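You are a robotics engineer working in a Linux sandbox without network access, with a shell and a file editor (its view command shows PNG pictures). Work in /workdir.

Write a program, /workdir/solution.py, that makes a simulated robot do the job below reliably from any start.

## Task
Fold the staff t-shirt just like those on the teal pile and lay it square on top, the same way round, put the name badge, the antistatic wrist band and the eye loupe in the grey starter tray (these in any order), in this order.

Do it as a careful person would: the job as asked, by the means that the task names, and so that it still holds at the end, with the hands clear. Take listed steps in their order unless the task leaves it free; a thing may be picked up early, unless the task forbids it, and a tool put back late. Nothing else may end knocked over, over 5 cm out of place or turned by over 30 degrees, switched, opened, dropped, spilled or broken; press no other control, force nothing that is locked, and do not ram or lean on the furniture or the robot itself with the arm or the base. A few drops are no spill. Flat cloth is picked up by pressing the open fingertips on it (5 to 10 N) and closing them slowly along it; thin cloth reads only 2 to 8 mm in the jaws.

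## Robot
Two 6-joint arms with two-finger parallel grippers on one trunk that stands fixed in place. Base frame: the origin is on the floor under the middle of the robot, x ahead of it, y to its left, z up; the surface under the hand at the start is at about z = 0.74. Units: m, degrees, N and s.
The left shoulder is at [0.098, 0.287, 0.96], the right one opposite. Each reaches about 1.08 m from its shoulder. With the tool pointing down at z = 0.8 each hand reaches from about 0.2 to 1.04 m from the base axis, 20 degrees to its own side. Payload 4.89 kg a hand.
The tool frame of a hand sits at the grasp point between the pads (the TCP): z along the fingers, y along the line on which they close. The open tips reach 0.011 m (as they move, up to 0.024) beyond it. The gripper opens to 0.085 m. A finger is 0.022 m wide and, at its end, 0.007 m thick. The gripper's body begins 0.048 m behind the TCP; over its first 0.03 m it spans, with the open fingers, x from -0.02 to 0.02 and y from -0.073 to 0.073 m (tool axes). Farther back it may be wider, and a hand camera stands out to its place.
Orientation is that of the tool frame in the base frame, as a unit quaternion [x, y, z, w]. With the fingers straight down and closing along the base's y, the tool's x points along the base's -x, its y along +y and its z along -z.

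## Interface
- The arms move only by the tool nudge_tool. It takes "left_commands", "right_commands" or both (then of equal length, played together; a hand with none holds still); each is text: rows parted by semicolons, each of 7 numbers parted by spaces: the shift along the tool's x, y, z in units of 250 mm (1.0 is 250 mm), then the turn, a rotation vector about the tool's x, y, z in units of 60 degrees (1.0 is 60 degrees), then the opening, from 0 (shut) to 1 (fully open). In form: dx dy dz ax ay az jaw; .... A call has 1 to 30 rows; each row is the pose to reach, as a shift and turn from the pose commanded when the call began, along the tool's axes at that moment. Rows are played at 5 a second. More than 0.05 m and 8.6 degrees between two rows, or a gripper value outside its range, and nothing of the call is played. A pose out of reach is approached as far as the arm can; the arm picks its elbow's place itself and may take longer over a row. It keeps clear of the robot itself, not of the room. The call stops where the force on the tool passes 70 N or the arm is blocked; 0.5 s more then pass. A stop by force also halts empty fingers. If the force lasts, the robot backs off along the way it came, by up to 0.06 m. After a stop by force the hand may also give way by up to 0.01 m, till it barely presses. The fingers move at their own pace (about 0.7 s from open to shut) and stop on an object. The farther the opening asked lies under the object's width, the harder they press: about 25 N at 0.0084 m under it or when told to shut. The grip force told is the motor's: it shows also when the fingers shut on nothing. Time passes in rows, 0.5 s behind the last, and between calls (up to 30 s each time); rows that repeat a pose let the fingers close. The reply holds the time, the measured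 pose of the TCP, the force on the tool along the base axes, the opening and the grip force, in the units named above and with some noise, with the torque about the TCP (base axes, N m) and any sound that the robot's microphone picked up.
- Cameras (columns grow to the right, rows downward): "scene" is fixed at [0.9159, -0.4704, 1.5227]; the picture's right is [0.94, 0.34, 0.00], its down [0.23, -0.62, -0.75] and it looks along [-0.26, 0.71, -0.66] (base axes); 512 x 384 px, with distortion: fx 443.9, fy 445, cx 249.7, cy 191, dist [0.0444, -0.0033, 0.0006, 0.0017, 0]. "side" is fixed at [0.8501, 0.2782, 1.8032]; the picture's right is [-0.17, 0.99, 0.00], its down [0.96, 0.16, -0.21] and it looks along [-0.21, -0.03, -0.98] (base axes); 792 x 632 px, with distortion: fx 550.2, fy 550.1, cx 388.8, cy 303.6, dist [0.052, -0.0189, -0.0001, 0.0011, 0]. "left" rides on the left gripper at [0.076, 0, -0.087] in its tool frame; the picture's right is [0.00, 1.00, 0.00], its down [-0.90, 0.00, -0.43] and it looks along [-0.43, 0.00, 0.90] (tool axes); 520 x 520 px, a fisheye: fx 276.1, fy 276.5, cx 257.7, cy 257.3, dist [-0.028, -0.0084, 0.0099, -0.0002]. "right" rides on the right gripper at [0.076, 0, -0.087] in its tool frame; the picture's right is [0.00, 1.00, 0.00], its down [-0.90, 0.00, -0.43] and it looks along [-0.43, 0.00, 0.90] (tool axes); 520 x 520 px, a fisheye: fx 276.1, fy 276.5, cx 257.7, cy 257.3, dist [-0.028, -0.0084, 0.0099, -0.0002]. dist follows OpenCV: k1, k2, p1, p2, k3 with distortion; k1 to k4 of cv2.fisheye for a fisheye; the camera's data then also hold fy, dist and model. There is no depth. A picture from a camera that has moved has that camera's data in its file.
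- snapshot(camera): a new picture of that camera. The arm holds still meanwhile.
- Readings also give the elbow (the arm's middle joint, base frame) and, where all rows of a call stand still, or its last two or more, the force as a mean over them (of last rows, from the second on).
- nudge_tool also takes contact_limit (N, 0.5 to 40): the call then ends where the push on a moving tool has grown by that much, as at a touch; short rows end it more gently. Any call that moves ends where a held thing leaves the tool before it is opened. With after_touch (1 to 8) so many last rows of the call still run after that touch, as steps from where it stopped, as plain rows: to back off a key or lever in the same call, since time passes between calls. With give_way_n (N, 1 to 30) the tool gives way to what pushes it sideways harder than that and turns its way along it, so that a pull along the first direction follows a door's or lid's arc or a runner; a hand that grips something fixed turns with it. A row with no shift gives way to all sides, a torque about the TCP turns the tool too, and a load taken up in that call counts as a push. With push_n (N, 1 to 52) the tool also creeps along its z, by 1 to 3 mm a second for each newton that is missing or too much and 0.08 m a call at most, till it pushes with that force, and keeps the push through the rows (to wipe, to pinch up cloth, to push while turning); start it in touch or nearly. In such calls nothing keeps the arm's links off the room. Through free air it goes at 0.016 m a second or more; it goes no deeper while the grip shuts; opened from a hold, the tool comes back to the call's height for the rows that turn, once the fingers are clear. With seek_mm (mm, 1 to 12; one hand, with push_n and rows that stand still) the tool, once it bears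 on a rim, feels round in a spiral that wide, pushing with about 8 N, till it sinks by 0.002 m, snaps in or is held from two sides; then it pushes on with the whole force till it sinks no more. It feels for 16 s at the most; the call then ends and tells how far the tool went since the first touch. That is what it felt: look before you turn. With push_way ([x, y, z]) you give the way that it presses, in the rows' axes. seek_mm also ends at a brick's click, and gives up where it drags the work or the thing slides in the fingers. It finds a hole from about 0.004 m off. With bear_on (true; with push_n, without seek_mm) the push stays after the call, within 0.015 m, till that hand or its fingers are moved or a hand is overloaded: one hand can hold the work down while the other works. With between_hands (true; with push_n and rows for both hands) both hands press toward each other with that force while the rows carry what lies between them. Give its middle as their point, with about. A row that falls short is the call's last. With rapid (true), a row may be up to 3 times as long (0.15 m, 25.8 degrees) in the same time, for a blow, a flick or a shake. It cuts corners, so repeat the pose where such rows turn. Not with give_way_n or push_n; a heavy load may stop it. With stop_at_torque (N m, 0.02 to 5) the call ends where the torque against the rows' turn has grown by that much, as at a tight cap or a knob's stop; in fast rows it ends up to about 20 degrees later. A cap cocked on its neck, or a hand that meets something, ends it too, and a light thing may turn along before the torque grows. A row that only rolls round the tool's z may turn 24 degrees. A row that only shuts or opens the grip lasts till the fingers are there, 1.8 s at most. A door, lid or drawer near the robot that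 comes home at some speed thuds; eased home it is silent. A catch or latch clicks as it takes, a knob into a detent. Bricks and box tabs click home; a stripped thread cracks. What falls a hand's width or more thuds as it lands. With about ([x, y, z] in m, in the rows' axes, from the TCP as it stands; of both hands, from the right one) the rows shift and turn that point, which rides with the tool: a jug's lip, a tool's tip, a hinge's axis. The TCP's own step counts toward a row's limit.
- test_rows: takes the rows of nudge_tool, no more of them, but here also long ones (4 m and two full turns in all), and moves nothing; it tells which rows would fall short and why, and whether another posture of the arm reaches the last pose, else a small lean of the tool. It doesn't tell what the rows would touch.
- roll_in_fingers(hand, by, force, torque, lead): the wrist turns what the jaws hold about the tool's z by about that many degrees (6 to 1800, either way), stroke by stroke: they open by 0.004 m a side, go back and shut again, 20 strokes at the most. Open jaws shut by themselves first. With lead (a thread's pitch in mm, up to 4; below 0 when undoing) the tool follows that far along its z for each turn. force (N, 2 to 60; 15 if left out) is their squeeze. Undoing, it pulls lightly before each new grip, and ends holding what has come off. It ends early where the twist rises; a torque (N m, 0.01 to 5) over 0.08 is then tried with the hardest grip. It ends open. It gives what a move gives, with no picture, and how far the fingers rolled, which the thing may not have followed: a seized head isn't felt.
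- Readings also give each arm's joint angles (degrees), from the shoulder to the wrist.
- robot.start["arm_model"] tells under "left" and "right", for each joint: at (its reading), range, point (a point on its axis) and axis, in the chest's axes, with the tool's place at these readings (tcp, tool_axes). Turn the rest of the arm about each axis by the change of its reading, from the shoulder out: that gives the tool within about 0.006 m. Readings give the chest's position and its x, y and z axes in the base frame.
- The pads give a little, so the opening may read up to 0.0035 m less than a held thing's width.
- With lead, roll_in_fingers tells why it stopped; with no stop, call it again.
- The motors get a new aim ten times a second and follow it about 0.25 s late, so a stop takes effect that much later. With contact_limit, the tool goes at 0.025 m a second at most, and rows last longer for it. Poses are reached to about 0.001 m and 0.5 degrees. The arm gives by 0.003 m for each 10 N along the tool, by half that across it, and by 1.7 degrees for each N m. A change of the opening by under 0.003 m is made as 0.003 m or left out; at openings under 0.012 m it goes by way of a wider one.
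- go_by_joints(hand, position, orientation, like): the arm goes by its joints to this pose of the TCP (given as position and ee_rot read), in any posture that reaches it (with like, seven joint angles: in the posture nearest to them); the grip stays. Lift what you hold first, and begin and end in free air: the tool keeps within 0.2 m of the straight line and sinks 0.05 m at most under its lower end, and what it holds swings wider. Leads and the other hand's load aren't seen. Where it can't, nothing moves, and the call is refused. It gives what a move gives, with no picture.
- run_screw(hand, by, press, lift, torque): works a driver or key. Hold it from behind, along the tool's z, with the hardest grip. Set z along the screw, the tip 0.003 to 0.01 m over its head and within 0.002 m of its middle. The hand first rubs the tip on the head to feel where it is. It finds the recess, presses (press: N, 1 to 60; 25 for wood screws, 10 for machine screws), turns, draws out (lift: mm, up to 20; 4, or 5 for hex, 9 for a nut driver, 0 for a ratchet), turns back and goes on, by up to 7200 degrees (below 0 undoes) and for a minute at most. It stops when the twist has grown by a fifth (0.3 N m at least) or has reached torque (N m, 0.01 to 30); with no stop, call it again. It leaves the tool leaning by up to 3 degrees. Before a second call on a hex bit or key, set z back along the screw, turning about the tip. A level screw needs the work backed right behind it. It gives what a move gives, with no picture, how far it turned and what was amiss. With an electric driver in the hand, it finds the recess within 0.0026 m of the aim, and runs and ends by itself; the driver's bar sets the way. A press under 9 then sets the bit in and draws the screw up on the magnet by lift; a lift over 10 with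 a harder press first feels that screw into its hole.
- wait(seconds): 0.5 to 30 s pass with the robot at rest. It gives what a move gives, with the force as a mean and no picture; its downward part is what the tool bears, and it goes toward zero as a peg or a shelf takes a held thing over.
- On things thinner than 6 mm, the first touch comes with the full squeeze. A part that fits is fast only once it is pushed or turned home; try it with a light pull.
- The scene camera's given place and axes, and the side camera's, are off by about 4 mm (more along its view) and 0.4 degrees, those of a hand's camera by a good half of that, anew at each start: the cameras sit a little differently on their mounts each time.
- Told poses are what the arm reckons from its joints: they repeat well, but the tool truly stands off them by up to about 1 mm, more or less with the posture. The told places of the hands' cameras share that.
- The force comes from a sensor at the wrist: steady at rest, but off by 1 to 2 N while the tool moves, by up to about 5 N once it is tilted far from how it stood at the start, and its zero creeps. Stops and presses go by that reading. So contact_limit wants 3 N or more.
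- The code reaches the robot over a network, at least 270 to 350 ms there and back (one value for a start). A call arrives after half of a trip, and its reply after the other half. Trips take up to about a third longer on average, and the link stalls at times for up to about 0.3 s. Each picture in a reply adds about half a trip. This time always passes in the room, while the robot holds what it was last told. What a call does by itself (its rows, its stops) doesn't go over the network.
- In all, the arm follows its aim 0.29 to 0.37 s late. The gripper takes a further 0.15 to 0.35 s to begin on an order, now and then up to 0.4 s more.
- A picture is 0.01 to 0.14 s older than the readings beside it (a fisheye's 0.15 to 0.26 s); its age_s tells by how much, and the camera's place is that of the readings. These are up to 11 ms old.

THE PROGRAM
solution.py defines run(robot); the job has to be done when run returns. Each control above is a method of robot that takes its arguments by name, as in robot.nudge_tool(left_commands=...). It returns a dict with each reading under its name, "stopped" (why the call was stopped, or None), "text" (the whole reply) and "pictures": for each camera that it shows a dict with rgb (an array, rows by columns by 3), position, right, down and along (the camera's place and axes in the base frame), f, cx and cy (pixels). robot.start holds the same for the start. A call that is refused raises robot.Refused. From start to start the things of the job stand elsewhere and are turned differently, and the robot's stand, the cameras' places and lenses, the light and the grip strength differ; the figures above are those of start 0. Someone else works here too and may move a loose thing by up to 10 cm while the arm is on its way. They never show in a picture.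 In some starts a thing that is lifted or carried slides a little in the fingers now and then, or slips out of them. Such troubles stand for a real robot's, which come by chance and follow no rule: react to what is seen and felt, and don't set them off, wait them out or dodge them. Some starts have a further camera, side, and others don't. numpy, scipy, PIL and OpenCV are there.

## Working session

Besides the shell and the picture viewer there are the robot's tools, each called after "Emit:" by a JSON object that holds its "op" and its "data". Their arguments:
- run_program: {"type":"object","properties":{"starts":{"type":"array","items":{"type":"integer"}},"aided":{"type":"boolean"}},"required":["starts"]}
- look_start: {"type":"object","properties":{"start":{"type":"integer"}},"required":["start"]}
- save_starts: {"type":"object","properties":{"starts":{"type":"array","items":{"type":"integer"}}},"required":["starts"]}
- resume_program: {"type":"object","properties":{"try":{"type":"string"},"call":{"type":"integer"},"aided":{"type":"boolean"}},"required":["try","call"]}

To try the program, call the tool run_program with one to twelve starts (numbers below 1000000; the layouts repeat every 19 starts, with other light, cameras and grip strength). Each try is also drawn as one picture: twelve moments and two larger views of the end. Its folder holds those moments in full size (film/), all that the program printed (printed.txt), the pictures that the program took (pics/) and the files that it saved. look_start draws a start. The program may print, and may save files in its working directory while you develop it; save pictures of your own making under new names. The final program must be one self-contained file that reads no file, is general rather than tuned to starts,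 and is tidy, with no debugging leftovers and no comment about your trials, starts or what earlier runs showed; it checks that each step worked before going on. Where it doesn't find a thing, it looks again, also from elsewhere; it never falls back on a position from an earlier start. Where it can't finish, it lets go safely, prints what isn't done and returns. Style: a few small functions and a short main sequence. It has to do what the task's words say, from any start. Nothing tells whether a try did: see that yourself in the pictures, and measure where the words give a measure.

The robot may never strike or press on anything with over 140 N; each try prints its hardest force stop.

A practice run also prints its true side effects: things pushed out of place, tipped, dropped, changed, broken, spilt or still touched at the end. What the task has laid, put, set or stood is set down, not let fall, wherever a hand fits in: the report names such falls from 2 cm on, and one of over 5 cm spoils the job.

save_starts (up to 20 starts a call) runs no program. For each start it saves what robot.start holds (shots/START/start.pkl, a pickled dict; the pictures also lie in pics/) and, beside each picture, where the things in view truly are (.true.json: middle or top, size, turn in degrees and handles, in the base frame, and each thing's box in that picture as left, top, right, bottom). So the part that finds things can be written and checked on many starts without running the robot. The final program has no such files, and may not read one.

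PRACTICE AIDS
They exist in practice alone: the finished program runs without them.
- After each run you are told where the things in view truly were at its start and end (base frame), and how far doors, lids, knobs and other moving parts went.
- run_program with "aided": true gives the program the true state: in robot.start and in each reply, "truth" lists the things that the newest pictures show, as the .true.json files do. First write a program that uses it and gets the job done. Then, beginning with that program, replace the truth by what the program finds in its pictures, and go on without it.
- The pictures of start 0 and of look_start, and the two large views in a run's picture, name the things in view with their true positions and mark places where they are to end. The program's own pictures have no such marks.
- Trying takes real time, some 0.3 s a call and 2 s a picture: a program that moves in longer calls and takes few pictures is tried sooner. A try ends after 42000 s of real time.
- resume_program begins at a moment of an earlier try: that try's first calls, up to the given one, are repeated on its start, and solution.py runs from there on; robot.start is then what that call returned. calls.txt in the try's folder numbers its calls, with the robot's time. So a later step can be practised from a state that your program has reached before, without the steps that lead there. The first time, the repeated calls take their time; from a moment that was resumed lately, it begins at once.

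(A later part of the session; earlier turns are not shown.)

```bash
cd /workdir; cat src/d_shirt.py
```

```text
# ---------------------------------------------------------------- the shirt

STRIP = 0.665         # the shirt's length once its sides are folded in
DOUBLED = 0.37        # and once its hem is folded up
INSET = 0.023         # how far inside its sides a folded shirt is pinched
PILE_PLAY = 0.018, 0.03       # how far the pile may stand off its goal, sideways and lengthways


class Bench:
    """The bench's front edge, the pile, and the free lane to the left of the pile in which the shirt is folded."""

    def __init__(self, arms):
        self.front = front_edge(View(arms.look('right', (0.55, -0.18), 0.5, 12), 0))
        self.near = max(self.front + 0.055, 0.38)
        tray, things = survey_things(arms, self.front)
        if not tray:
            raise Trouble('the tray is not to be seen')
        edges = [tray.world(np.multiply(TRAY.mark, (side, -1)) / 2)[1] for side in (-1, 1)]
        self.left = min(0.252, *edges, *[frame.origin[1] - 0.035 for frame in things.values() if frame]) - 0.015
        middle = search(arms, (self.front + 0.2, -0.18), middle_of_pile)
        height = arms.feel('right', middle)
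        self.pile = Pile(arms.look('right', middle + [0.02, 0], 0.36), height)
        lack = self.pile.home.origin[1] + self.pile.size[0] / 2 + 0.747 - self.left
        self.aside = self.pile.home.origin - [0, np.clip(lack, 0, 0.14)]
        note('bench', self.front, self.left, self.pile.home.origin, self.pile.size, self.pile.height, 'lack', lack)  # DBG

    def shirt_in(self, picture, height=0.004):
        """A view of the lane, the shirt's mask in it, and the mask of where the shirt could not be told."""
        view = View(picture, height)
        eye, xy = picture['position'], view.xy
        at_top = xy + (eye[:2] - xy) * self.pile.height / (eye[2] - TABLE)
        hidden = self.pile.covers(xy, 0.01) | self.pile.covers(at_top, 0.01) | (xy[..., 1] > self.left + 0.014)
        return view, view.cloth(hidden), hidden | ~view.seen


def survey(arms, xy, height=0.46):
    """A picture from the right hand, with the left one out of the way."""
    away = np.array([0.45, 0.3, 1.08])
    arms.go({'left': dict(at=(arms.place('left') + away) / 2)},
            {'left': dict(at=away, yaw=0), 'right': dict(at=above(xy, height), yaw=0, tilt=9, jaw=1)}, {'rows': 2})
    return arms.picture('right')


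def search(arms, xy, finder):
    """What a finder makes of a picture from high over a place or, failing that, from beside it."""
    for shift in (0, 0), (0.03, -0.25), (-0.06, 0.15):
        try:
            return finder(survey(arms, np.add(xy, shift), 0.52))
        except Trouble as trouble:
            missed = trouble
    raise missed


def slide_pile(arms, pile, goal):
    """Push the pile squarely by its lowest shirt, with the open fingers, until it is seen at the goal."""
    for _ in range(3):
        off = pile.home.local(goal) - pile.home.local(pile.frame.origin)
        axis = np.argmax(np.abs(off) / PILE_PLAY)
        if abs(off[axis]) < PILE_PLAY[axis]:
            return
        way = np.sign(off[axis]) * pile.home.axes[axis]
        start, end = (pile.frame.origin + way * (shift - pile.size[axis] / 2) for shift in (-0.04, abs(off[axis]) - 0.007))
        rot = reaching('right', [above(start, 0.14), above(start, 0)], wrap(heading(way) - 45, 180) + 45, 18, heading(way))
        low = -0.001 if way[0] > 0.5 else -0.005    # higher where the tips have to clear the bench's front edge
        arms.go({'right': dict(at=above(start, 0.14), rot=rot, jaw=1)},
                {'right': dict(at=above(start, low), rot=rot), 'step': 0.025},
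                {'right': dict(at=above(end, low), rot=rot), 'step': 0.015})
        arms.go(*[{'right': dict(at=above(end - way * 0.025, height), rot=rot)} for height in (low + 0.003, 0.14)])
        there = pile.frame.origin + way * abs(off[axis])
        pile.follow(arms.look('right', there + [0.02, 0], 0.36), there)
        log('slid', pile.frame.origin - goal, round(pile.frame.down, 1))  # DBG
    if np.linalg.norm(pile.frame.origin - goal) > 0.035:
        raise Trouble('the pile does not slide')


def move_pile(arms, pile, goal):
    """Slide the pile to a goal, making its way along the bench in line with its own place."""
    for y in pile.frame.origin[1], goal[1]:
        slide_pile(arms, pile, np.array([pile.home.origin[0], y]))
    slide_pile(arms, pile, goal)


def hang(arms, bench, hand, y):
    """Lift the shirt in one hand until it hangs clear of the bench; returns the x at which it hangs."""
    x = min(bench.front + 0.25, 0.74)
    rest = {'left': dict(at=[0.45, 0.3, 1.08]), 'right': dict(at=[0.5, -0.45, 1.08])}
    arms.go({**rest, hand: dict(at=[x - 0.02, arms.place(hand)[1] / 2 - 0.04, 1.1], yaw=-30 * SIDE[hand])},
            {hand: dict(at=[x, y, 1.53], tilt=72)}, {'rows': 3})
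    arms.check(hand)
    return x


def trail(arms, bench):
    """Hang the shirt from the right hand and draw it out over the bench; returns the spot that hung lowest."""
    x = hang(arms, bench, 'right', 0.03)
    arms.go({'right': dict(at=[x, -0.42, 1.12], yaw=10, tilt=21), 'left': dict(at=[x - 0.02, 0.08, 1.02], yaw=0, jaw=1)})
    arms.check('right')
    view, cloth, _ = bench.shirt_in(arms.picture('left'))
    spot = tip_of(view, cloth, (x, 9))
    show('trail', view, cloth, points=[spot[0]])  # DBG
    if spot[0][1] > -0.16:
        return spot
    arms.go({'right': dict(at=[x, -0.44, 0.8])})
    arms.let_go('right')
    return tip_of(*bench.shirt_in(survey(arms, (x, -0.2)))[:2], (x, 9))


def stretch(arms, most):
    """Move the right hand away from the left until the cloth between them is taut; returns their distance."""
    left = arms.place('left')
    arms.go({'right': dict(at=left + most * unit(arms.place('right') - left), rot=arms.rot('right'))}, contact_limit=3.5)
    arms.check('left', 'right')
    return np.linalg.norm(arms.place('right') - left)


def lay_diagonal(arms, bench):
    """Spread the shirt between the hands and lay it down, the left hand holding on; returns its Frame if face up."""
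    x, y = np.clip(bench.front + 0.48, 0.77, 0.99), min(0.2, bench.left + 0.02)
    span = min(0.67, np.linalg.norm(arms.place('left') - arms.place('right')) + 0.06)
    arms.go({'left': dict(at=arms.place('left') + [0, 0, 0.25])},
            {'left': dict(at=[x, y, 1.23], yaw=-70, tilt=45), 'right': dict(at=[x, y - span, 1.23], yaw=40, tilt=45)})
    span = stretch(arms, 0.74)
    arms.go({'left': dict(at=[x, y, 1.14], tilt=45), 'right': dict(at=[x, y - span, 1.14], tilt=45)},
            {'left': dict(at=[x - 0.39, y, 0.79]), 'right': dict(at=[x - 0.39, y - span + 0.01, 0.81])})
    arms.let_go('right')
    view, cloth, blind = bench.shirt_in(arms.look('right', (x - 0.17, y - 0.45), 0.42, 6))
    top = [*mirrored([NECK, COLLAR, SHOULDER]), (0, 0.02), NECK, *SLEEVE]
    shirt, miss = match_outline(view, cloth, blind, top, Frame((x - 0.09, y - 0.61), 136), 0.12, 24)
    if cloth.sum() * view.cell ** 2 < 0.05:
        raise Trouble('the shirt has slid off the bench')
    log('diagonal', miss, len(view.lettering(cloth)[0]))  # DBG
    show('diagonal', view, cloth, [shirt.world(top)], [shirt.world((0.14, 0.058))])  # DBG
    return shirt if miss < 0.008 and len(view.lettering(cloth)[0]) > 60 else None


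def first_hold(bench, picture):
    """Where to pick the shirt up: by a cuff if a sleeve lies open, else by what sticks out most."""
    view, cloth, blind = bench.shirt_in(picture, 0.01)
    x, y = np.moveaxis(view.xy, -1, 0)
    spot = cuff_of(view, cloth, blind) or lobe(view, cloth, (x > bench.front + 0.02) & (y < bench.left))
    show('heap', view, cloth, points=[spot[0]])  # DBG
    return spot


def take_by_side(arms, bench):
    """From any heap, end with the left hand on a corner of the hem and the right on the shoulder above it.

    A shirt held by a cuff hangs lowest by the opposite corner of the hem.
    """
    spot = None
    for _ in range(8):
        place, across = spot or search(arms, (bench.near + 0.15, -0.15), partial(first_hold, bench))
        arms.pinch(right=(above(place, 0.008), across))
        place, across = spot = trail(arms, bench)
        if not arms.holds('right'):
            continue
        arms.yaw['left'] = -60
        arms.pinch(left=(above(place, 0.004), across))
        shirt = lay_diagonal(arms, bench)
        if shirt:
            arms.yaw['right'] = 90
            arms.pinch(right=(above(shirt.world((0.14, 0.058)), 0.004), shirt.down + 90))
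            return
        arms.go({'left': dict(at=above(arms.place('left'), 0.015))})
        arms.let_go('left')
        spot = None
    raise Trouble('the shirt does not open out')


def lay_flat(arms, bench):
    """Lay the shirt on its face along the lane, with the held side and its sleeve folded onto the back."""
    near, hem, x = bench.near, bench.left - 0.029, min(bench.near + 0.5, 1.03)
    arms.go({'left': dict(at=[x - 0.3, hem, 1.1], yaw=-90), 'right': dict(at=[x - 0.15, hem - 0.55, 1.05], yaw=90)},
            {'left': dict(at=[x - 0.1, hem, 1.33], tilt=60), 'right': dict(at=[x - 0.1, hem - 0.58, 1.26], tilt=60)})
    y = hem - np.sqrt((stretch(arms, 0.66) - 0.025) ** 2 - 0.07 ** 2)

    def both(x, z, tilt, step=0.044):
        return {'left': dict(at=[x, hem, z + 0.07], tilt=tilt), 'right': dict(at=[x, y, z], tilt=tilt), 'step': step}
    arms.go(both(x, 1.25, 75), {'rows': 3}, both(x - 0.02, 1.2, 75), both(near + 0.22, 0.98, 45, 0.035),
            both(near, 0.755, 30, 0.03), {'left': dict(at=[near + 0.088, hem - 0.008, 0.755]), 'step': 0.02})
    arms.check('left', 'right')
    arms.let_go('left', comb=(0.035, 0))
    view, cloth, _ = bench.shirt_in(arms.picture('left'))
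    spot, _ = tip_of(view, cloth, (near - 0.08, hem + 0.08))
    show('corner', view, cloth, points=[spot])  # DBG
    arms.pinch(left=(above(spot, 0.008), 0))
    ends = {'left': spot[1] + 0.004, 'right': y - 0.004}
    arms.go(*[{hand: dict(at=[near + ahead, ends[hand], z], tilt=21) for hand in SIDE} | {'step': 0.03}
              for ahead, z in ((0.12, 0.91), (0.12, 0.91), (0.07, 0.81), (0, 0.755))])
    arms.check('left', 'right')
    arms.let_go('left', 'right')


def fold_over(arms, goals, height, comb, lean=0):
    """Carry pinched cloth up over its crease and down to the goals, the left hand leaning as asked; leave it there."""
    up, down = {'step': 0.033}, {'step': 0.03}
    for hand, goal in goals.items():
        (*start, z), tilt = arms.place(hand), lean * (hand == 'left')
        apex = max(0.44 * np.linalg.norm(goal - start), 0.72 * (z - TABLE))
        up[hand] = dict(at=above((start + goal) / 2, apex), tilt=tilt)
        down[hand] = dict(at=above(goal, height), tilt=tilt)
    arms.go(up, down)
    arms.check(*goals)
    arms.let_go(*goals, opening=0.5, comb=comb)


def fold_side(arms, bench):
    """Fold the flat shirt's far side and sleeve onto its back; returns a Frame at the middle of the strip."""
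    view, cloth, blind = bench.shirt_in(survey(arms, (bench.near + 0.19, bench.left - 0.43)))
    side = [*SLEEVE, HEM, (-0.05, HEM[1])]
    shirt, miss = match_outline(view, cloth, blind, side, Frame((bench.near + 0.14, bench.left - 0.712), 90), 0.07, 12)
    show('flat', view, cloth, [shirt.world(side)])  # DBG
    width, span = bench.pile.size[0] - 0.01, (0.08, 0.62)
    crease = edge(shirt, view.xy[cloth], 0, -1, span)
    log('flat', miss, round(shirt.down), 'crease', crease)  # DBG
    if miss > 0.009 or len(view.lettering(cloth)[0]) > 60 or np.abs(crease + width / 2).max() > 0.06:
        raise Trouble('the shirt does not lie flat on its face')
    ends = shirt.world(np.transpose([crease + width / 2, span]))
    strip = Frame(ends.mean(0), heading(ends[1] - ends[0]))
    cuff, across = tip_of(view, cloth, shirt.world(np.add(CUFF_TOP, (0.08, -0.015))))
    corner, _ = tip_of(view, cloth, shirt.world(np.add(HEM, 0.06)))
    arms.yaw.update(left=-90, right=0)
    arms.pinch(left=(above(corner, 0.004), strip.down + 90), right=(above(cuff, 0.004), across))
    goals = {hand: strip.world(strip.local(spot) * (-1, 1) + (width + slack, 0))
             for hand, spot, slack in (('left', corner, -0.025), ('right', cuff, 0.055))}
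    fold_over(arms, goals, 0.018, -0.04 * strip.axes[0])
    return strip


class Folded:
    """A folded shirt as it is seen: a Frame at its middle, its widths at both ends, its length and its flaws."""

    def __init__(self, view, cloth, guess):
        self.points, self.frame = view.xy[cloth], guess
        for _ in range(3):
            top, bottom = np.percentile(self.frame.local(self.points)[:, 1], (0.15, 99))
            span = top + 0.07, bottom - 0.03
            low, high = (edge(self.frame, self.points, 0, sign, span) for sign in (-1, 1))
            end = edge(self.frame, self.points, 1, 1, (low[1] + 0.03, high[1] - 0.03))
            slant = np.degrees(np.diff(low + high)[0] / np.diff(span)[0] / 2)
            self.frame = Frame(self.frame.world((np.mean([low, high]), (top + end.mean()) / 2)), self.frame.down - slant)
        self.widths, self.length, self.skew = high - low, end.mean() - top, end[1] - end[0]
        self.sticking = (np.abs(self.frame.local(self.points)) - (self.widths.mean() / 2, self.length / 2)).max()

    def sides(self, v):
        """Where the left hand and the right pinch it at this level."""
        return np.array([edge(self.frame, self.points, 0, sign, (v - 0.02, v + 0.02)).mean() - sign * INSET
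                         for sign in (-1, 1)])

    def corners(self, end, inside):
        """The spots for both hands, this far inside its end on the collar's side (-1) or its other end (1)."""
        us = self.sides(end * (self.length / 2 - 0.04))
        return dict(zip(SIDE, np.transpose([us, edge(self.frame, self.points, 1, end, us) - end * inside])))

    def shoulders(self, inside):
        """The spots for both hands, this far inside its sloping shoulders."""
        return {hand: (u, edge(self.frame, self.points, 1, -1, (u - 0.012, u + 0.012)).mean() + inside)
                for hand, u in zip(SIDE, self.sides(0.1 - self.length / 2))}


def measure(arms, bench, guess, length):
    """Look at the folded shirt, and make sure that it is square, about as wide as the pile and about this long."""
    view, cloth, _ = bench.shirt_in(survey(arms, guess.origin + [0.03, 0], 0.42), 0.01)
    tag = 'strip' if length > 0.5 else 'double' if length > 0.33 else 'parcel'; show(tag, view, cloth)  # DBG
    if cloth.sum() * view.cell ** 2 < 0.035:
        raise Trouble('the folded shirt is not to be seen')
    folded = Folded(view, cloth, guess)
    log(tag, round(folded.frame.down), 'w', folded.widths, 'l', folded.length, 'skew', folded.skew, 'out', folded.sticking, 'at', folded.frame.origin - guess.origin)  # DBG
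    flaws = [*(folded.widths + 0.008 - bench.pile.size[0]), folded.length - length, folded.skew, folded.sticking]
    if np.abs(flaws).max() > 0.04:
        raise Trouble('the shirt is not folded square')
    return folded


def fold_hem(arms, bench, strip):
    """Fold the strip's hem up to its shoulder blades, and measure the result.

    Lifting the hem first draws the shoulders nearer, into the left hand's reach.
    """
    frame, top, corners = strip.frame, -strip.length / 2, strip.corners(1, 0.014)
    inside = {hand: max(0, frame.world(spot)[1] - bench.left + 0.028) for hand, spot in corners.items()}
    arms.pinch(0.5, 0.003, **{hand: (above(frame.world(spot - (0, inside[hand])), 0.007), frame.down + 180)
                              for hand, spot in corners.items()})
    arms.go({hand: dict(at=arms.place(hand) + [0, 0, 0.31], tilt=21 * (hand == 'left')) for hand in SIDE} | {'step': 0.03})
    shift = strip.sides(top + 0.2).mean() - np.mean([u for u, _ in corners.values()])
    goals = {hand: frame.world((u + shift + 0.004 * SIDE[hand], top + V['goal'] + inside[hand]))
             for hand, (u, _) in corners.items()}
    log('inside', *inside.values())  # DBG
    fold_over(arms, goals, 0.025, -0.06 * frame.axes[1], 21)
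    return measure(arms, bench, Frame(frame.world((0, top + 0.35)), frame.down), DOUBLED)


def fold_shoulders(arms, bench, doubled, bare):
    """Turn the shoulders, which lie bare for this far, back over the hem, so that one pinch will hold both."""
    frame, spots = doubled.frame, doubled.shoulders(0.022)
    flap = np.clip(bare + V['wrap'], 0.14, 0.175)
    log('shoulders', np.array(list(spots.values())) + (0, doubled.length / 2), 'flap', flap)  # DBG
    arms.pinch(0.5, 0.003, left=(above(frame.world(spots['left']), 0.007), frame.down - 45, 21),
               right=(above(frame.world(spots['right']), 0.007), frame.down))
    goals = {hand: frame.world((u, 2 * flap - doubled.length - v - 0.02)) for hand, (u, v) in spots.items()}
    arms.yaw['left'] = 0
    fold_over(arms, goals, 0.028, 0.03 * frame.axes[1], 21)
    return measure(arms, bench, Frame(frame.world((0, flap / 2)), frame.down), doubled.length - flap)


def pile_place(bench, folded):
    """Where the pile is beside the folded shirt, with its far corners in the left hand's reach."""
    y = folded.frame.origin[1] - (folded.length + bench.pile.size[0]) / 2 - 0.07
    x, home = np.sqrt(0.95 ** 2 - (0.3 - y) ** 2) - 0.06, bench.pile.home.origin[0]
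    return np.array([np.clip(x, home - 0.11, home), y])


def abreast(middle, across, span, height, step=0.03, tilt=15, toward=None):
    """A leg that takes both hands to the ends of a level bar, which points from the left hand to the right."""
    half = span / 2 * ray(across)
    return {'left': dict(at=above(middle - half, height), yaw=across, tilt=tilt, toward=toward),
            'right': dict(at=above(middle + half, height), yaw=across), 'step': step}


def lay_on_pile(arms, pile, parcel):
    """Hang the parcel by its shoulder end and lay it face up on the pile, its shoulders hanging over the far end."""
    spots = parcel.corners(-1, V['inside'])
    arms.yaw.update(left=0, right=0)
    arms.pinch(V['opening'], 0.005, **{hand: (above(parcel.frame.world(spot), 0.016), parcel.frame.down, 0, 24)
                                       for hand, spot in spots.items()})
    middle, span = np.mean(list(spots.values()), axis=0), spots['right'][0] - spots['left'][0]
    drop, end = parcel.length - 0.02, -pile.size[1] / 2
    first, last, high = parcel.frame.down - 90, wrap(pile.frame.down + 90), pile.height + drop + 0.06
    lifted, start = parcel.frame.world(middle + (0, 0.15)), pile.frame.world((0, end + drop - 0.02))
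    arms.go(abreast(parcel.frame.world(middle + (0, 0.07)), first, span, 0.15), abreast(lifted, first, span, high), {'rows': 3})
    arms.check('left', 'right')
    arms.picture('scene')  # DBG
    arms.go(*[abreast(lifted + (start - lifted) * t, first + (last - first) * t, span, high) for t in np.linspace(0, 1, 4)], {'rows': 5})
    arms.check('left', 'right')
    arms.picture('scene')  # DBG
    arms.go(*[abreast(pile.frame.world((0, end + short)), last, span, pile.height + height, 0.022)
              for short, height in ((drop - 0.02, drop + 0.01), (drop - 0.1, drop - 0.05), (-0.01, 0.14), (-0.04, 0.1), (0, 0.02))])
    arms.check('left', 'right')
    arms.let_go('left', 'right', opening=0.5)
    return end + drop - 0.05


def fold_on_pile(picture, pile, level):
    """How far along the pile the fold of the shirt on it lies, near a level: on the left and on the right."""
    view, vs, found = View(picture, pile.height + 0.015), np.arange(level - 0.08, level + 0.08, CELL), {}
    for hand, side in SIDE.items():
        band = pile.frame.world(np.stack(np.meshgrid(side * np.arange(0.07, 0.12, CELL), vs), -1))
        shade = np.median(view.sample(np.log(view.rgb[..., 2]), band), axis=1)
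        step = np.convolve(shade, [-1, -1, -1, 0, 1, 1, 1], 'valid') / 3
        log('fold', hand, vs[3 + step.argmax()], step.max(), 'expected', level)  # DBG
        found[hand] = vs[3 + step.argmax()] if step.max() > 0.1 else level
    return found


def draw_back(arms, pile, parcel, levels):
    """Draw the shirt on the pile back by its fold, which pulls its shoulders out flat, until it lies square."""
    span, across = parcel.widths[1] - 2 * INSET, wrap(pile.frame.down + 90)
    arms.yaw.update(left=across, right=across)
    arms.pinch(0.5, 0.003, **{hand: (above(pile.frame.world((SIDE[hand] * span / 2, level - 0.02)), pile.height + 0.018),
                                     pile.frame.down - 180) for hand, level in levels.items()})
    goal = pile.size[1] / 2 - 0.02
    arms.go(abreast(pile.frame.world((0, max(levels.values()))), across, span, pile.height + 0.035, 0.02, 30),
            *[abreast(pile.frame.world((0, v)), across, span, pile.height + height, 0.02, 36, across - 55)
              for v, height in ((goal - 0.02, 0.032), (goal, 0.02))])
    arms.check('left', 'right')
    arms.let_go('left', 'right', opening=0.5, comb=0.02 * pile.frame.axes[1])


def check_on_pile(arms, pile):
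    """Make sure that the shirt lies face up on the pile and within its outline."""
    picture = survey(arms, pile.frame.origin + [0.02, 0], 0.38)
    view = View(picture, pile.height + 0.01)
    cloth = view.cloth()
    report(picture, pile, 'laid')  # DBG
    if len(view.lettering(cloth)[0]) < 60 or (np.ptp(pile.frame.local(view.xy[cloth]), axis=0) - pile.size).max() > 0.055:
        raise Trouble('the shirt does not lie square on the pile')
    pile.follow(picture, pile.frame.origin)


def report(picture, pile, tag):  # DBG
    view = View(picture, pile.height + 0.015)  # DBG
    box, cloth = np.array([[1, 1], [1, -1], [-1, -1], [-1, 1], [1, 1]]) / 2, view.cloth()  # DBG
    show(tag, view, cloth, [pile.frame.world(box * pile.size)])  # DBG
    note('PILE', tag, pile.frame.origin, pile.frame.down, pile.size, pile.height)  # DBG
    local, white = pile.frame.local(view.xy[cloth]), pile.frame.local(view.lettering(cloth)[0])  # DBG
    log(tag, 'over', -local.min(0) - pile.size / 2, local.max(0) - pile.size / 2, 'print', *([white.mean(0)] if len(white) > 50 else []))  # DBG


def put_down(arms, bench):
    """Free the hands; if one still holds the shirt, it lowers it onto the lane's left end first."""
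    holder = next((hand for hand in ('right', 'left') if arms.holds(hand)), None)
    arms.let_go(*[hand for hand in SIDE if hand != holder])
    if holder:
        y = bench.left - 0.15
        x = hang(arms, bench, holder, y)
        arms.go({holder: dict(at=[x, y - 0.07, TABLE + 0.08])})
        arms.let_go(holder)
    survey(arms, (bench.near + 0.15, -0.2))


def clear_pile(arms, bench):
    """Take the shirt away from the pile if it lies on it or close by."""
    pile = bench.pile
    view, cloth, _ = bench.shirt_in(survey(arms, pile.frame.origin + [0.02, 0.15]), 0.01)
    depth = depth_inside(view, cloth) * (view.xy[..., 0] > bench.front + 0.02)
    show('clear', view, cloth)  # DBG
    if depth.max() < 0.03:
        spot = above(pile.frame.origin, pile.height + 0.015)
    elif pile.covers(view.xy[cloth], 0.06).any():
        spot = above(view.xy.reshape(-1, 2)[depth.argmax()], 0.02)
    else:
        return
    arms.pinch(0.7, right=(spot, 90))
    put_down(arms, bench)


def fold_onto_pile(arms, bench):
    """Fold the shirt face down in the lane, slide the pile up to it, and turn it over onto the pile."""
    pile = bench.pile
    if pile.frame.origin[1] > pile.home.origin[1] + 0.05:
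        clear_pile(arms, bench)
    move_pile(arms, pile, bench.aside)
    take_by_side(arms, bench)
    lay_flat(arms, bench)
    strip = measure(arms, bench, fold_side(arms, bench), STRIP)
    doubled = fold_hem(arms, bench, strip)
    parcel = fold_shoulders(arms, bench, doubled, 2 * doubled.length - strip.length)
    move_pile(arms, pile, pile_place(bench, parcel))
    level = lay_on_pile(arms, pile, parcel)
    picture = survey(arms, pile.frame.origin + [0.02, 0], 0.38)
    report(picture, pile, 'past')  # DBG
    draw_back(arms, pile, parcel, fold_on_pile(picture, pile, level))
    check_on_pile(arms, pile)
```

```bash
cd /workdir; cat src/e_things.py; cat src/f_main.py
```

```text
# ---------------------------------------------------------------- the small things

class Thing(NamedTuple):
    width: float      # between the jaws
    height: float
    mark: tuple       # size of the part by which it is recognised
    contrast: float   # how much that part stands out at least
    slot: tuple = ()  # its place in the tray


TRAY = Thing(0.13, 0.03, (0.138, 0.198), 0.45)
THINGS = {'name badge': Thing(0.024, 0.016, (0.024, 0.07), 0.63, (-0.029, -0.048)),
          'wrist band': Thing(0.056, 0.019, (0.056, 0.056), 0.3, (0.014, 0.012)),
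          'eye loupe': Thing(0.037, 0.034, (0.024, 0.024), 0.5, (-0.016, 0.065))}
CARRY = 0.04          # how high above its place in the tray a small thing is carried


def likeness(view, name, in_tray):
    """How much each spot looks like this thing's mark."""
    red, green, blue = np.moveaxis(view.tone, -1, 0)
    if name == 'wrist band':
        return np.clip((blue / green - 1.2) / 0.5, 0, 1)
    if name == 'eye loupe':
        return np.clip((blue / red - 1.17) / 0.08, 0, 1) * np.clip(green / 0.15 - 2, 0, 1) * (blue > green)
    if in_tray:
        return 2 * np.log(ndimage.grey_closing(green, 7))
    coolness = np.where((green < 1.12 * red) & (green > 0.3), blue / red, 1)
    if name == 'name badge':
        coolness /= cv2.medianBlur(np.clip(150 * coolness, 1, 255).astype(np.uint8), 71) / 150
    return np.clip((coolness - 1.02) / 0.08, 0, 1)


def stencil(name, angle, cell):
    """Weights that compare a thing's mark, turned by an angle, with what lies around it."""
    size = np.array(THINGS.get(name, TRAY).mark)
    half = int((np.hypot(*size) / 2 + 0.012) / cell)
    grid = np.stack(np.mgrid[-half:half + 1, -half:half + 1], -1) * cell
    out = (np.abs(Frame((0, 0), angle).local(grid)) - size / 2).max(-1)
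    if size[0] == size[1]:
        out = np.linalg.norm(grid, axis=-1) - size[0] / 2
    if name == 'wrist band':
        out = np.maximum(out, -0.006 - out)
    inside, around = out <= 0, (out > 0) & (out < 0.01)
    return inside / inside.sum() - around / around.sum()


def find(picture, name, centre, reach, tray=None, in_tray=False):
    """The Frame of a thing within reach of a place, outside a tray or in it; None if it is not there."""
    thing, cell = THINGS.get(name, TRAY), 0.001 if name in THINGS else CELL
    view = View(picture, thing.height, np.subtract(centre, reach + 0.11), np.add(centre, reach + 0.11), cell)
    score = likeness(view, name, in_tray).astype(np.float32) * view.seen
    allowed = (np.abs(view.xy - centre) < reach).all(-1)
    if tray:
        out = (np.abs(tray.local(view.xy)) - np.array(TRAY.mark) / 2).max(-1)
        allowed &= out < -0.01 if in_tray else out > 0.008
    trials = []
    for angle in range(0, 180, 2) if thing.mark[0] < thing.mark[1] else [90]:
        contrast = cv2.GaussianBlur(cv2.filter2D(score, -1, stencil(name, angle, cell)), (0, 0), 1) * allowed
        trials.append((contrast.max(), angle, *view.xy.reshape(-1, 2)[contrast.argmax()]))
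    contrast, angle, *middle = max(trials)
    find.contrast, find.frame = contrast, Frame(middle, angle)  # DBG
    note(name, in_tray, contrast, np.array(middle), angle)  # DBG
    return Frame(middle, angle) if contrast > thing.contrast else None


def survey_things(arms, front):
    """The tray, and each thing that is not in it with its Frame, or None if it is not seen from anywhere."""
    for x, y, height in (0.27, 0.26, 0.3), (0.16, 0.2, 0.24), (0.36, 0.2, 0.24):
        picture = arms.look('left', (front + x, y), height)
        tray, outside = find(picture, 'tray', (front + 0.3, 0.29), 0.24), dict.fromkeys(THINGS)
        for name in THINGS if tray else ():
            outside[name] = find(picture, name, (front + 0.27, 0.29), 0.25, tray)
            if not outside[name] and find(picture, name, tray.origin, 0.11, tray, in_tray=True):
                del outside[name]
        if not outside or any(outside.values()):
            break
    return tray, outside


def holding(thing, xy, floor, yaw, tilt, lean):
    """The pose of a hand that has a thing between its pads, with the fingertips just clear of the floor."""
    rot = tool(yaw, tilt, yaw) * Rotation.from_euler('x', lean, degrees=True)
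    across, closing, along = rot.as_matrix().T
    low = 0.002 + 0.011 * abs(across[2]) + (thing.width / 2 + 0.012) * abs(closing[2])
    return above(xy, floor + thing.height / 2) + along * (low - thing.height / 2) / along[2], rot


def crowding(name, lying, yaw, others):
    """By how much the open fingers lack room between a thing and the others."""
    tips = lying.origin + np.outer((-1, 1), ray(yaw + 90)) * (THINGS[name].width / 2 + 0.016)
    gaps = [(np.abs(frame.local(tips)) - np.maximum(THINGS[other].mark, THINGS[other].width) / 2).max(1).min()
            for other, frame in others.items() if frame and other != name]
    return max(0, 0.016 - min(gaps, default=1))


def plan_carry(name, lying, tray, turn, others):
    """The least crowded and leaning pair of poses in which the left hand can take a thing and set it in the tray."""
    thing = THINGS[name]
    if thing.mark[0] < thing.mark[1]:
        costs = {yaw: abs(yaw + 90) / 10 for yaw in (lying.down - 180, lying.down)}
    else:
        costs = {yaw: abs(yaw + 90 - turn) + 1e4 * crowding(name, lying, yaw, others) for yaw in range(-180, 1, 15)}
    choices = [(abs(tilt) + 3 * abs(lean) + cost, yaw, tilt, lean)
               for yaw, cost in costs.items() for tilt in range(-54, 1, 3) for lean in range(-21, 22, 3)]
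    for _, yaw, tilt, lean in sorted(choices):
        take = holding(thing, lying.origin, 0, yaw, tilt, lean)
        put = holding(thing, tray.world(thing.slot), 0.004, tray.down - 180, tilt, lean)
        if all(fits('left', p + [0, 0, lift], rot) for p, rot in (take, put) for lift in (0, 0.1)):
            return take, put
    raise Trouble(f'the {name} is out of reach')


def approach(arms, name, tray, turn, outside):
    """Hover over a thing until it is seen to lie where the hand is about to take it; returns the two poses."""
    lying = outside[name]
    for _ in range(3):
        (p, rot), _ = plan_carry(name, lying, tray, turn, outside)
        arms.go({'left': dict(at=p - rot.apply([0, 0, 0.02]) + [0, 0, 0.1], rot=rot, jaw=1)}, {'rows': 2})
        was, lying = lying, find(arms.picture('left'), name, lying.origin, 0.12, tray)
        if not lying:
            break
        if np.linalg.norm(lying.origin - was.origin) < 0.02:
            return plan_carry(name, lying, tray, turn, outside)
    raise Trouble(f'the {name} is no longer where it was')


def set_down(arms, p, rot):
    """Carry the held thing over a pose and lower it until it touches; returns how far above the pose that was."""
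    arms.go({'left': dict(at=[*arms.place('left')[:2], p[2] + CARRY], rot=arms.rot('left')), 'step': 0.02},
            {'left': dict(at=p + [0, 0, CARRY], rot=rot), 'step': 0.025}, {'rows': 2})
    arms.go({'left': dict(at=p - [0, 0, 0.004], rot=rot), 'step': 0.004}, contact_limit=3.5)
    return arms.place('left')[2] - p[2]


def put_in_tray(arms, name, tray, turn, outside):
    width = THINGS[name].width
    take, put = approach(arms, name, tray, turn, outside)
    arms.go({'left': dict(at=take[0] + [0, 0, 0.04], rot=take[1], jaw=min(1, (width + 0.026) / 0.085)), 'rows': 4})
    if arms.go({'left': dict(at=take[0], rot=take[1]), 'step': 0.005}, contact_limit=6):
        raise Trouble(f'something is in the way of the fingers at the {name}')
    arms.go({'left': dict(jaw=(width - 0.012) / 0.085), 'rows': 4})
    if abs(arms.width('left') - width) > 0.008:
        raise Trouble(f'the {name} is not in the jaws')
    if set_down(arms, *put) > 0.02:
        set_down(arms, *take)
        raise Trouble(f'something is in the way of the {name} in the tray')
    arms.let_go('left', opening=(width + 0.012) / 0.085)


def fill_tray(arms, front):
    """Put the small things in the tray; returns the names of those that are not seen in it in the end."""
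    tries = dict.fromkeys(THINGS, 0)
    while True:
        tray, outside = survey_things(arms, front)
        turns = {name: (tries[name], crowding(name, lying, lying.down, outside))
                 for name, lying in outside.items() if lying and tries[name] < 5}
        if not turns:
            return list(outside)
        name = min(turns, key=turns.get)
        if not tried(put_in_tray, arms, name, tray, (0, 0, 45, -45, 75)[tries[name]], outside):
            arms.let_go('left', opening=min(1, max(arms.width('left'), THINGS[name].width) / 0.085 + 0.15))
        tries[name] += 1




# ---------------------------------------------------------------- the job

import os  # DBG
START = int(os.getcwd().split('start')[-1]) if 'start' in os.getcwd() else 0  # DBG
V = dict(goal=0.29, wrap=0.085, opening=(0.7, 0.85)[START % 2], inside=(0.016, 0.024)[START % 2])  # DBG


def fold_shirt(arms, bench):
    """Fold the shirt onto the pile, starting afresh after a mishap; returns whether that worked."""
    for _ in range(4):
        if tried(fold_onto_pile, arms, bench):
            return True
        any(tried(put_down, arms, bench) for _ in range(2))
        if arms.state['time_s'] > 130: bench.pile.frame.origin[1] > bench.pile.home.origin[1] + 0.05 and tried(clear_pile, arms, bench); break  # DBG
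    return False


def run(robot):
    arms, undone = Arms(robot), ['t-shirt', 'pile', *THINGS]
    try:
        bench = Bench(arms)
        if fold_shirt(arms, bench):
            undone.remove('t-shirt')
        if any(tried(move_pile, arms, bench.pile, bench.pile.home.origin) for _ in range(2)):
            undone.remove('pile')
        report(survey(arms, bench.pile.frame.origin + [0.02, 0], 0.38), bench.pile, 'home')  # DBG
        outside = fill_tray(arms, bench.front)
        undone = [name for name in undone if name in outside or name not in THINGS]
    except Trouble as trouble:
        print(trouble)
        arms.let_go(*SIDE)
    print(f'Not in place: {", ".join(undone)}.' if undone else 'The job is done.')
```

```bash
cd /workdir; cat dev/ed.py; cat dev/m1.py; cat dev/build.py; cat dev/pair.py; cat dev/paths.py; cat dev/z4.py; cat dev/z6.py
```

```text
def sub(path, old, new):
    s=open(path).read(); assert s.count(old)==1,(path,old,s.count(old)); open(path,'w').write(s.replace(old,new))
def between(path, a, b, new):
    s=open(path).read(); i=s.index(a); j=s.index(b,i+1) if b else len(s); open(path,'w').write(s[:i]+new+s[j:])
c='/workdir/src/c_see.py'; d='/workdir/src/d_shirt.py'; b='/workdir/src/b_arm.py'; x='/workdir/src/x6.py'; m='/workdir/dev/m1.py'
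"""Dry run of the shirt's motions with made-up sightings; with --rec writes src/x8.py, which has the robot test the paths."""
import sys,os; sys.path.insert(0,'/workdir'); import solution as S, numpy as np, cam, inspect
from mock import Mock,X0
from t4 import truths,N
os.makedirs('/tmp/mock',exist_ok=True); os.chdir('/tmp/mock'); S.QUIET=True; S.show=lambda *a,**k:None; S.fill_tray=lambda *a:[]; S.report=lambda *a:None; S.check_on_pile=lambda a,p:S.survey(a,p.frame.origin+[0.02,0],0.38); S.note=lambda *a:print('    ',*[np.round(x,3) for x in a[1:]]) if a[0]=='pinching' and (a[-1] or os.environ.get('ALL')) else None; S.fold_on_pile=lambda p,q,l:dict(left=l,right=l)
S.log=lambda *a:print('    ',*[np.round(x,3) if not isinstance(x,str) else x for x in a]) if a[0] in('x',) else None
PY={1:-.619,2:-.596,10:-.617,13:-.618,15:-.605,16:-.627,17:-.564,18:-.534}
sp=S.slide_pile; play=S.Arms.play; REC=[]
def rec(a,paths,**o):
    who=[f.function for f in inspect.stack()[1:6] if f.function not in('go','rec','slide','<lambda>')][:2]
    n=len(next(iter(paths.values()))); idx=np.unique(np.linspace(0,n-1,min(n,12)).astype(int))
    if who[0]!='press' and set(f.function for f in inspect.stack()[1:8])&set(os.environ.get('ONLY','run').split(',')):
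        out={}
        for h in S.SIDE:
            P=[(a.place(h),a.rot(h))]+[paths[h][i][:2] if h in paths else (a.place(h),a.rot(h)) for i in idx]
            out[h]=[np.round([*(p-r.apply([0,0,S.TIP])),*r.as_quat()],3).tolist() for p,r in P]
        REC.append((k,'/'.join(who),out))
    return play(a,paths,**o)
S.Arms.play=rec
for k in [int(a) for a in sys.argv[1:] if a[0]!='-']:
    k%=19; m=Mock(k,'--rec' in sys.argv); x0=m.x0; T=truths(k); own=T['teal staff t-shirt']['own_corners']; st={}
    S.front_edge=lambda v:x0
    S.find=lambda p,n,*a,**kw:S.Frame((T[N[n]].get('centre') or T[N[n]]['top'])[:2],T[N[n]]['yaw']%180)
    S.lobe=lambda v,c,a:(np.array(own[2][:2]),145)
    S.cuff_of=lambda *a:None
    def tip(v,c,t):
        if t[1]==9: return np.array([min(x0+0.25,0.74),0.03]),10
        f=st['flat']; return (f.world((0.338,0.192)),f.down) if f.local(t)[1]<0.4 else (f.world((0.222,0.68)),f.down+45)
    S.tip_of=lambda v,c,t:(np.array([t[0]+0.12,t[1]-0.09]),0) if t[0]<max(x0+0.055,0.38) and t[1]!=9 else tip(v,c,t)
    def mo(v,c,b,p,g,s,t): st['n']=st.get('n',0)+1; st['flat']=g; return g,0
    S.match_outline=mo
    S.View.cloth=lambda s,w=None:np.ones(s.seen.shape,bool); S.log=S.log
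    S.View.lettering=lambda s,c:[np.zeros((100*(st['n']%2),2))]*2
    S.printed_patch=lambda v:np.linalg.norm(v.xy-[x0+.23,-.63],axis=-1)<.1
    def init(s,*p): s.height=0.039; s.frame=S.Frame((x0+.226+float(os.environ.get('DX',0)),PY.get(k,-.634)),181); s.size=np.array([.283,.353]); s.home=s.frame
    S.Pile.__init__=init
    def slide(a,p,g): st['goal']=g; sp(a,p,g)
    S.slide_pile=slide
    def locate(s,v,w): s.frame=S.Frame(w,181)
    S.Pile.follow=locate
    S.edge=lambda f,p,ax,sg,span:np.array([1,1])*sg*(0.143 if p is not None else float(os.environ.get('HALF',0.126)) if ax==0 else st['len']/2)
    def fo(s,v,c,g):
        st['len']={0:0.67,0.67:0.37,0.37:0.215}[st.get('len',0)]
        s.frame=g; s.points=None; s.widths=np.array([.27,.27]); s.length=st['len']; s.skew=s.sticking=0
    S.Folded.__init__=fo
    S.V.update(eval(os.environ.get('VAR','{}')))
    print('== start',k,x0); S.run(m); print('time',round(m.t),'calls',m.n)
if '--rec' in sys.argv:
    open('/workdir/src/x8.py','w').write('REC = '+repr(REC)+'''
import re, os
def run(robot):
    s = robot.start
    part = 0
    for k, who, out in REC:
        c = {}
        for h, P in out.items():
            back = Rotation.from_quat(s[h + '_ee_rot']).inv()
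            c[h + '_commands'] = '; '.join(' '.join('%.4f' % v for v in [*back.apply(np.array(p[:3]) - s[h + '_position']) / 0.25, *(back * Rotation.from_quat(p[3:])).as_rotvec(degrees=True) / 60, 0.5]) for p in P)
        try:
            t = robot.test_rows(**c)['text']
        except robot.Refused as e:
            t = 'REFUSED short ' + str(e)
        open('trace.txt', 'a').write(repr((k, who, t, out['left'][-1][:3], out['right'][-1][:3])) + '\\n')
''')
    print(len(REC))
import sys,re
def build(parts,final=False,out='/workdir/solution.py'):
    s=''.join(open('/workdir/src/'+p+'.py').read() for p in parts)
    if final:
        s=re.sub(r'# DBG-BEGIN.*?# DBG-END\n\n\n','',s,flags=re.S)
        s=''.join(l for l in s.splitlines(True) if not l.rstrip().endswith('# DBG'))
    open(out,'w').write(s.rstrip()+'\n')
if __name__=='__main__':
    a=sys.argv[1:]; final='--final' in a; a=[x for x in a if x!='--final']; build(['a_head','dbg']+a,final)
import sys,glob,re,numpy as np; sys.path.insert(0,'/workdir/dev')
from kin import fk,ik,Rot,AM
RAD=np.array([.06,.055,.055,.042,.042,.042,.045,.03])
def caps(h,q):
    P,R,pts,ax=fk(h,q); off=pts[1]-pts[0]; e2=pts[3]+off*0.95
    return np.array([(pts[0],pts[1]),(pts[1],e2),(e2,pts[3]),(pts[3],pts[4]),(pts[4],pts[5]),(pts[5],pts[6]),(pts[6],P-R[:,2]*0.06),(P+R@[0.076,0,-0.087],P+R@[0.04,0,-0.11])])
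def gap(ql,qr):
    t=np.linspace(0,1,14)[None,:,None]
    a,b=[c[:,:1]+(c[:,1:]-c[:,:1])*t for c in(caps('left',ql),caps('right',qr))]
    d=np.linalg.norm(a[:,None,:,None]-b[None,:,None],axis=-1).min((2,3))-RAD[:,None]-RAD[None]
    return d.min(),np.unravel_index(d.argmin(),d.shape)
def solve(h,p,r,q=None):
    if q is None:
        q=np.array(AM[h]['at'],float); P0,R0,_,_=fk(h,q); r0=Rot.from_matrix(R0); d=(r0.inv()*r).as_rotvec()
        for t in (0.25,0.5,0.75): q,e,_=ik(h,P0+(np.array(p)-P0)*t,r0*Rot.from_rotvec(d*t),q,25)
    return ik(h,np.array(p),r,q,25)[0]
if __name__=='__main__':
    exec(open('/workdir/src/x8.py').readline()); rows=[]
    for k,who,out in REC:
        q={h:None for h in out}; G=[]
        for i in range(len(out['left'])):
            for h in out: q[h]=solve(h,out[h][i][:3],Rot.from_quat(out[h][i][3:]),q[h])
            G.append((*gap(q['left'],q['right']),out['left'][i][:3],out['right'][i][:3]))
        g=min(G); rows.append((round(g[0],3),tuple(map(int,g[1])),k,who,g[2],g[3]))
    for r in sorted(rows)[:int(sys.argv[1])]: print(*r)
import sys,glob,re
R=[eval(l) for f in glob.glob(f'/workdir/runs/{sys.argv[1]}_start*/trace.txt') for l in open(f)]
for r in sorted(R,key=lambda r:(r[1],r[0])):
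    if r[2]!='every row is in reach':
        print(r[0],r[1],' | '.join(re.sub(r' would fall short: row|\(\d is at the shoulder\)|; (no|another).*|short by | m and.*| hand','',l) for l in r[2].split('\n'))[:150],r[3],r[4])
print(len(R))
"""z4.py run tag k... : high-res top views of the pile at a report"""
import sys,glob,cv2,numpy as np; sys.path.insert(0,'/workdir'); sys.path.insert(0,'/workdir/dev'); import solution as S
from zoom import load
from z3 import top
def reports(d):
    out=[]; last=None
    P=[(f,load(f)) for f in sorted(glob.glob(d+'/pics/*_right.png'))]
    for l in open(d+'/trace.txt'):
        if l.startswith('   t='): last=np.array(eval(l.split(' r')[1].split(' f')[0])); 
        if l.startswith('# PILE'):
            w=l.replace('[','').replace(']','').replace(',','').split(); out.append((w[2],np.array(w[3:5],float),float(w[5]),np.array(w[6:8],float),float(w[8]),last))
    res=[]; i=0
    for tag,o,dn,sz,h,last in out:
        while abs(np.linalg.norm(P[i][1]['position']-last)-0.1155)>0.0015 or abs(P[i][1]['position'][1]-last[1])>0.03: i+=1
        res.append((tag,P[i][0],S.Frame(o,dn),sz,h)); i+=1
    return res
if __name__=='__main__':
    ims=[]
    for k in sys.argv[3:]:
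        for tag,f,fr,sz,h in reports(glob.glob(f'/workdir/runs/{sys.argv[1]}_start{k}')[0]):
            if tag in sys.argv[2].split(','):
                im=top(f,fr.origin,h+0.02,0.25,0.0014); cv2.putText(im,k+' '+tag,(3,14),0,0.5,(0,0,255),1); ims.append(im)
    while len(ims)%4: ims.append(ims[0]*0)
    cv2.imwrite('/tmp/m.jpg',np.vstack([np.hstack(ims[i:i+4]) for i in range(0,len(ims),4)]),[1,90])
"""top views of the pile at each look after a push"""
import sys,glob,cv2,numpy as np; sys.path.insert(0,'/workdir'); sys.path.insert(0,'/workdir/dev'); import solution as S
from zoom import load
from z3 import top
ims=[]
for k in sys.argv[2:]:
    d=f'/workdir/runs/{sys.argv[1]}_start{k}'; n=0
    for f in sorted(glob.glob(d+'/pics/*_right.png')):
        p=load(f)
        if abs(p['position'][2]-1.211)<0.006 and p['position'][1]<-0.25:
            c=p['position'][:2]+[0.056,0]; im=top(f,c,0.033,0.21,0.0018); cv2.putText(im,f'{k} {c.round(2)}',(3,14),0,0.45,(0,0,255),1); ims.append(im); n+=1
    while len(ims)%6: ims.append(ims[0]*0)
cv2.imwrite('/tmp/m.jpg',np.vstack([np.hstack(ims[i:i+6]) for i in range(0,len(ims),6)]),[1,90])
```

```bash
cd /workdir; for s in 627 633 644 635 630; do echo == $s; cat runs/049_start$s/printed.txt | cut -c1-200; done
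```

```text
== 627
slid [-0.003, 0.007] 179.7
pinch 4.4
pinch 4.4
diagonal 0.005 701
pinch 4.0
pinch 2.4
flat 0.005 90 crease [-0.134, -0.122]
pinch 3.2 3.2
strip 87 w [0.255, 0.262] l 0.667 skew 0.003 out 0.011 at [-0.003, 0.015]
pinch 4.0 6.4
inside 0 0
double 87 w [0.257, 0.272] l 0.384 skew 0.007 out 0.006 at [0.003, 0.002]
shoulders [[-0.108, 0.036], [0.107, 0.029]] flap 0.175
pinch 3.6 4.4
parcel 76 w [0.266, 0.262] l 0.217 skew 0.008 out 0.013 at [-0.008, 0.021]
slid [0.006, -0.012] 178.3
slid [-0.007, -0.009] 179.3
pinch 9.2 10.0
past over [0.005, 0.124] [-0.001, -0.003] print [0.006, -0.098]
fold left -0.065 0.318 expected -0.029
fold right -0.069 0.287 expected -0.029
pinch 6.0 7.2
laid over [-0.001, 0.001] [-0.0, 0.008] print [-0.007, -0.015]
slid [0.017, 0.001] 179.7
slid [0.012, -0.001] 179.0
home over [0.003, 0.014] [-0.003, -0.003] print [-0.009, -0.028]
The job is done.
== 633
slid [0.002, 0.003] 180.3
pinch 4.3
pinch 4.3
diagonal 0.005 839
pinch 4.7
pinch 5.9
flat 0.005 93 crease [-0.131, -0.106]
pinch 2.0 3.5
strip 89 w [0.252, 0.266] l 0.67 skew 0.006 out 0.008 at [-0.005, 0.012]
pinch 5.1 5.1
inside 0 0
double 87 w [0.26, 0.289] l 0.376 skew 0.013 out 0.008 at [-0.007, -0.001]
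shoulders [[-0.107, 0.031], [0.108, 0.036]] flap 0.167
pinch 4.3 3.9
parcel 78 w [0.276, 0.28] l 0.214 skew 0.012 out 0.006 at [-0.011, 0.015]
slid [-0.003, 0.0] 181.7
slid [-0.013, -0.0] 181.7
pinch 11.7 10.5
past over [0.001, 0.128] [0.001, -0.008] print [0.0, -0.131]
fold left -0.079 0.248 expected -0.033
fold right -0.067 0.29 expected -0.033
pinch 6.2 6.2
laid over [0.0, -0.011] [0.002, 0.004] print [0.006, -0.009]
slid [0.009, -0.005] 180.3
slid [0.008, 0.0] 180.3
home over [0.005, -0.004] [-0.003, -0.005] print [0.003, -0.016]
The job is done.
== 644
slid [0.006, 0.006] 182.5
pinch 3.9
pinch 6.3
diagonal 0.005 657
pinch 4.8
pinch 3.6
flat 0.005 90 crease [-0.13, -0.126]
pinch 2.7 3.9
strip 89 w [0.278, 0.264] l 0.671 skew -0.005 out 0.01 at [0.001, 0.013]
pinch 3.3 4.5
inside 0 0
double 88 w [0.273, 0.287] l 0.378 skew 0.01 out 0.008 at [-0.002, 0.006]
shoulders [[-0.115, 0.039], [0.115, 0.036]] flap 0.17
pinch 4.5 3.6
parcel 84 w [0.284, 0.279] l 0.218 skew 0.012 out 0.011 at [-0.011, 0.009]
slid [-0.005, -0.014] 182.5
slid [-0.007, -0.016] 182.8
pinch 8.1 10.8
past over [0.008, 0.113] [0.002, -0.004] print [0.004, -0.088]
fold left -0.053 0.307 expected -0.029
fold right -0.043 0.33 expected -0.029
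pinch 5.7 8.1
laid over [0.009, -0.039] [0.001, 0.07] print [0.002, -0.005]
move_pile: stopped in row 23 (right hand): the force on the tool passed its limit at 109 N (the readings are from after the stop); the commanded pose is now the measured one
move_pile: stopped in row 19 (right hand): the force on the tool passed its limit at 99 N (the readings are from after the stop); the commanded pose is now the measured one
home over [0.02, -0.055] [0.175, 0.055] print [0.215, 0.034]
Not in place: pile.
== 635
slid [0.001, 0.003] 181.0
pinch 6.6
fold_onto_pile: stopped in row 17 (right hand): the held thing left the tool; the commanded pose is now the measured one
pinch 4.3
pinch 3.5
diagonal 0.013 20
pinch 5.9
pinch 4.7
diagonal 0.012 49
pinch 4.7
pinch 6.6
diagonal 0.015 25
pinch 6.2
pinch 4.7
diagonal 0.011 287
pinch 2.3
pinch 6.2
diagonal 0.012 848
pinch 4.7
pinch 4.3
diagonal 0.005 642
pinch 4.7
pinch 3.1
flat 0.008 91 crease [-0.069, -0.077]
fold_onto_pile: the shirt does not lie flat on its face
slid [-0.001, 0.006] 181.3
home over [-0.005, 0.026] [0.464, -0.001] print [-0.003, 0.003]
Not in place: t-shirt.
== 630
pinch 6.1
pinch 5.6
diagonal 0.004 923
pinch 4.8
pinch 6.1
flat 0.004 92 crease [-0.135, -0.127]
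pinch 4.8 4.5
strip 92 w [0.267, 0.253] l 0.667 skew -0.001 out 0.01 at [-0.002, 0.014]
pinch 6.1 5.6
inside 0.003 0.01
double 89 w [0.267, 0.276] l 0.382 skew -0.007 out 0.008 at [0.015, 0.003]
shoulders [[-0.111, 0.043], [0.11, 0.032]] flap 0.175
pinch 4.8 4.5
parcel 86 w [0.276, 0.267] l 0.22 skew -0.004 out 0.011 at [-0.005, 0.026]
slid [-0.007, 0.005] 182.0
pinch 8.0 8.8
past over [0.001, 0.066] [0.041, -0.003] print [-0.014, -0.125]
fold left 0.004 0.528 expected -0.026
fold right -0.088 0.063 expected -0.026
pinch 0.0 0.0
again 2.9
again 0.0
fold_onto_pile: the right hand holds no cloth
put_down: stopped in row 7 (left hand): the held thing left the tool; the commanded pose is now the measured one
pinch 8.3
slid [-0.017, 0.005] 178.3
home over [-0.007, -0.013] [-0.007, -0.004] print [-0.002, 0.006]
Not in place: t-shirt.
```

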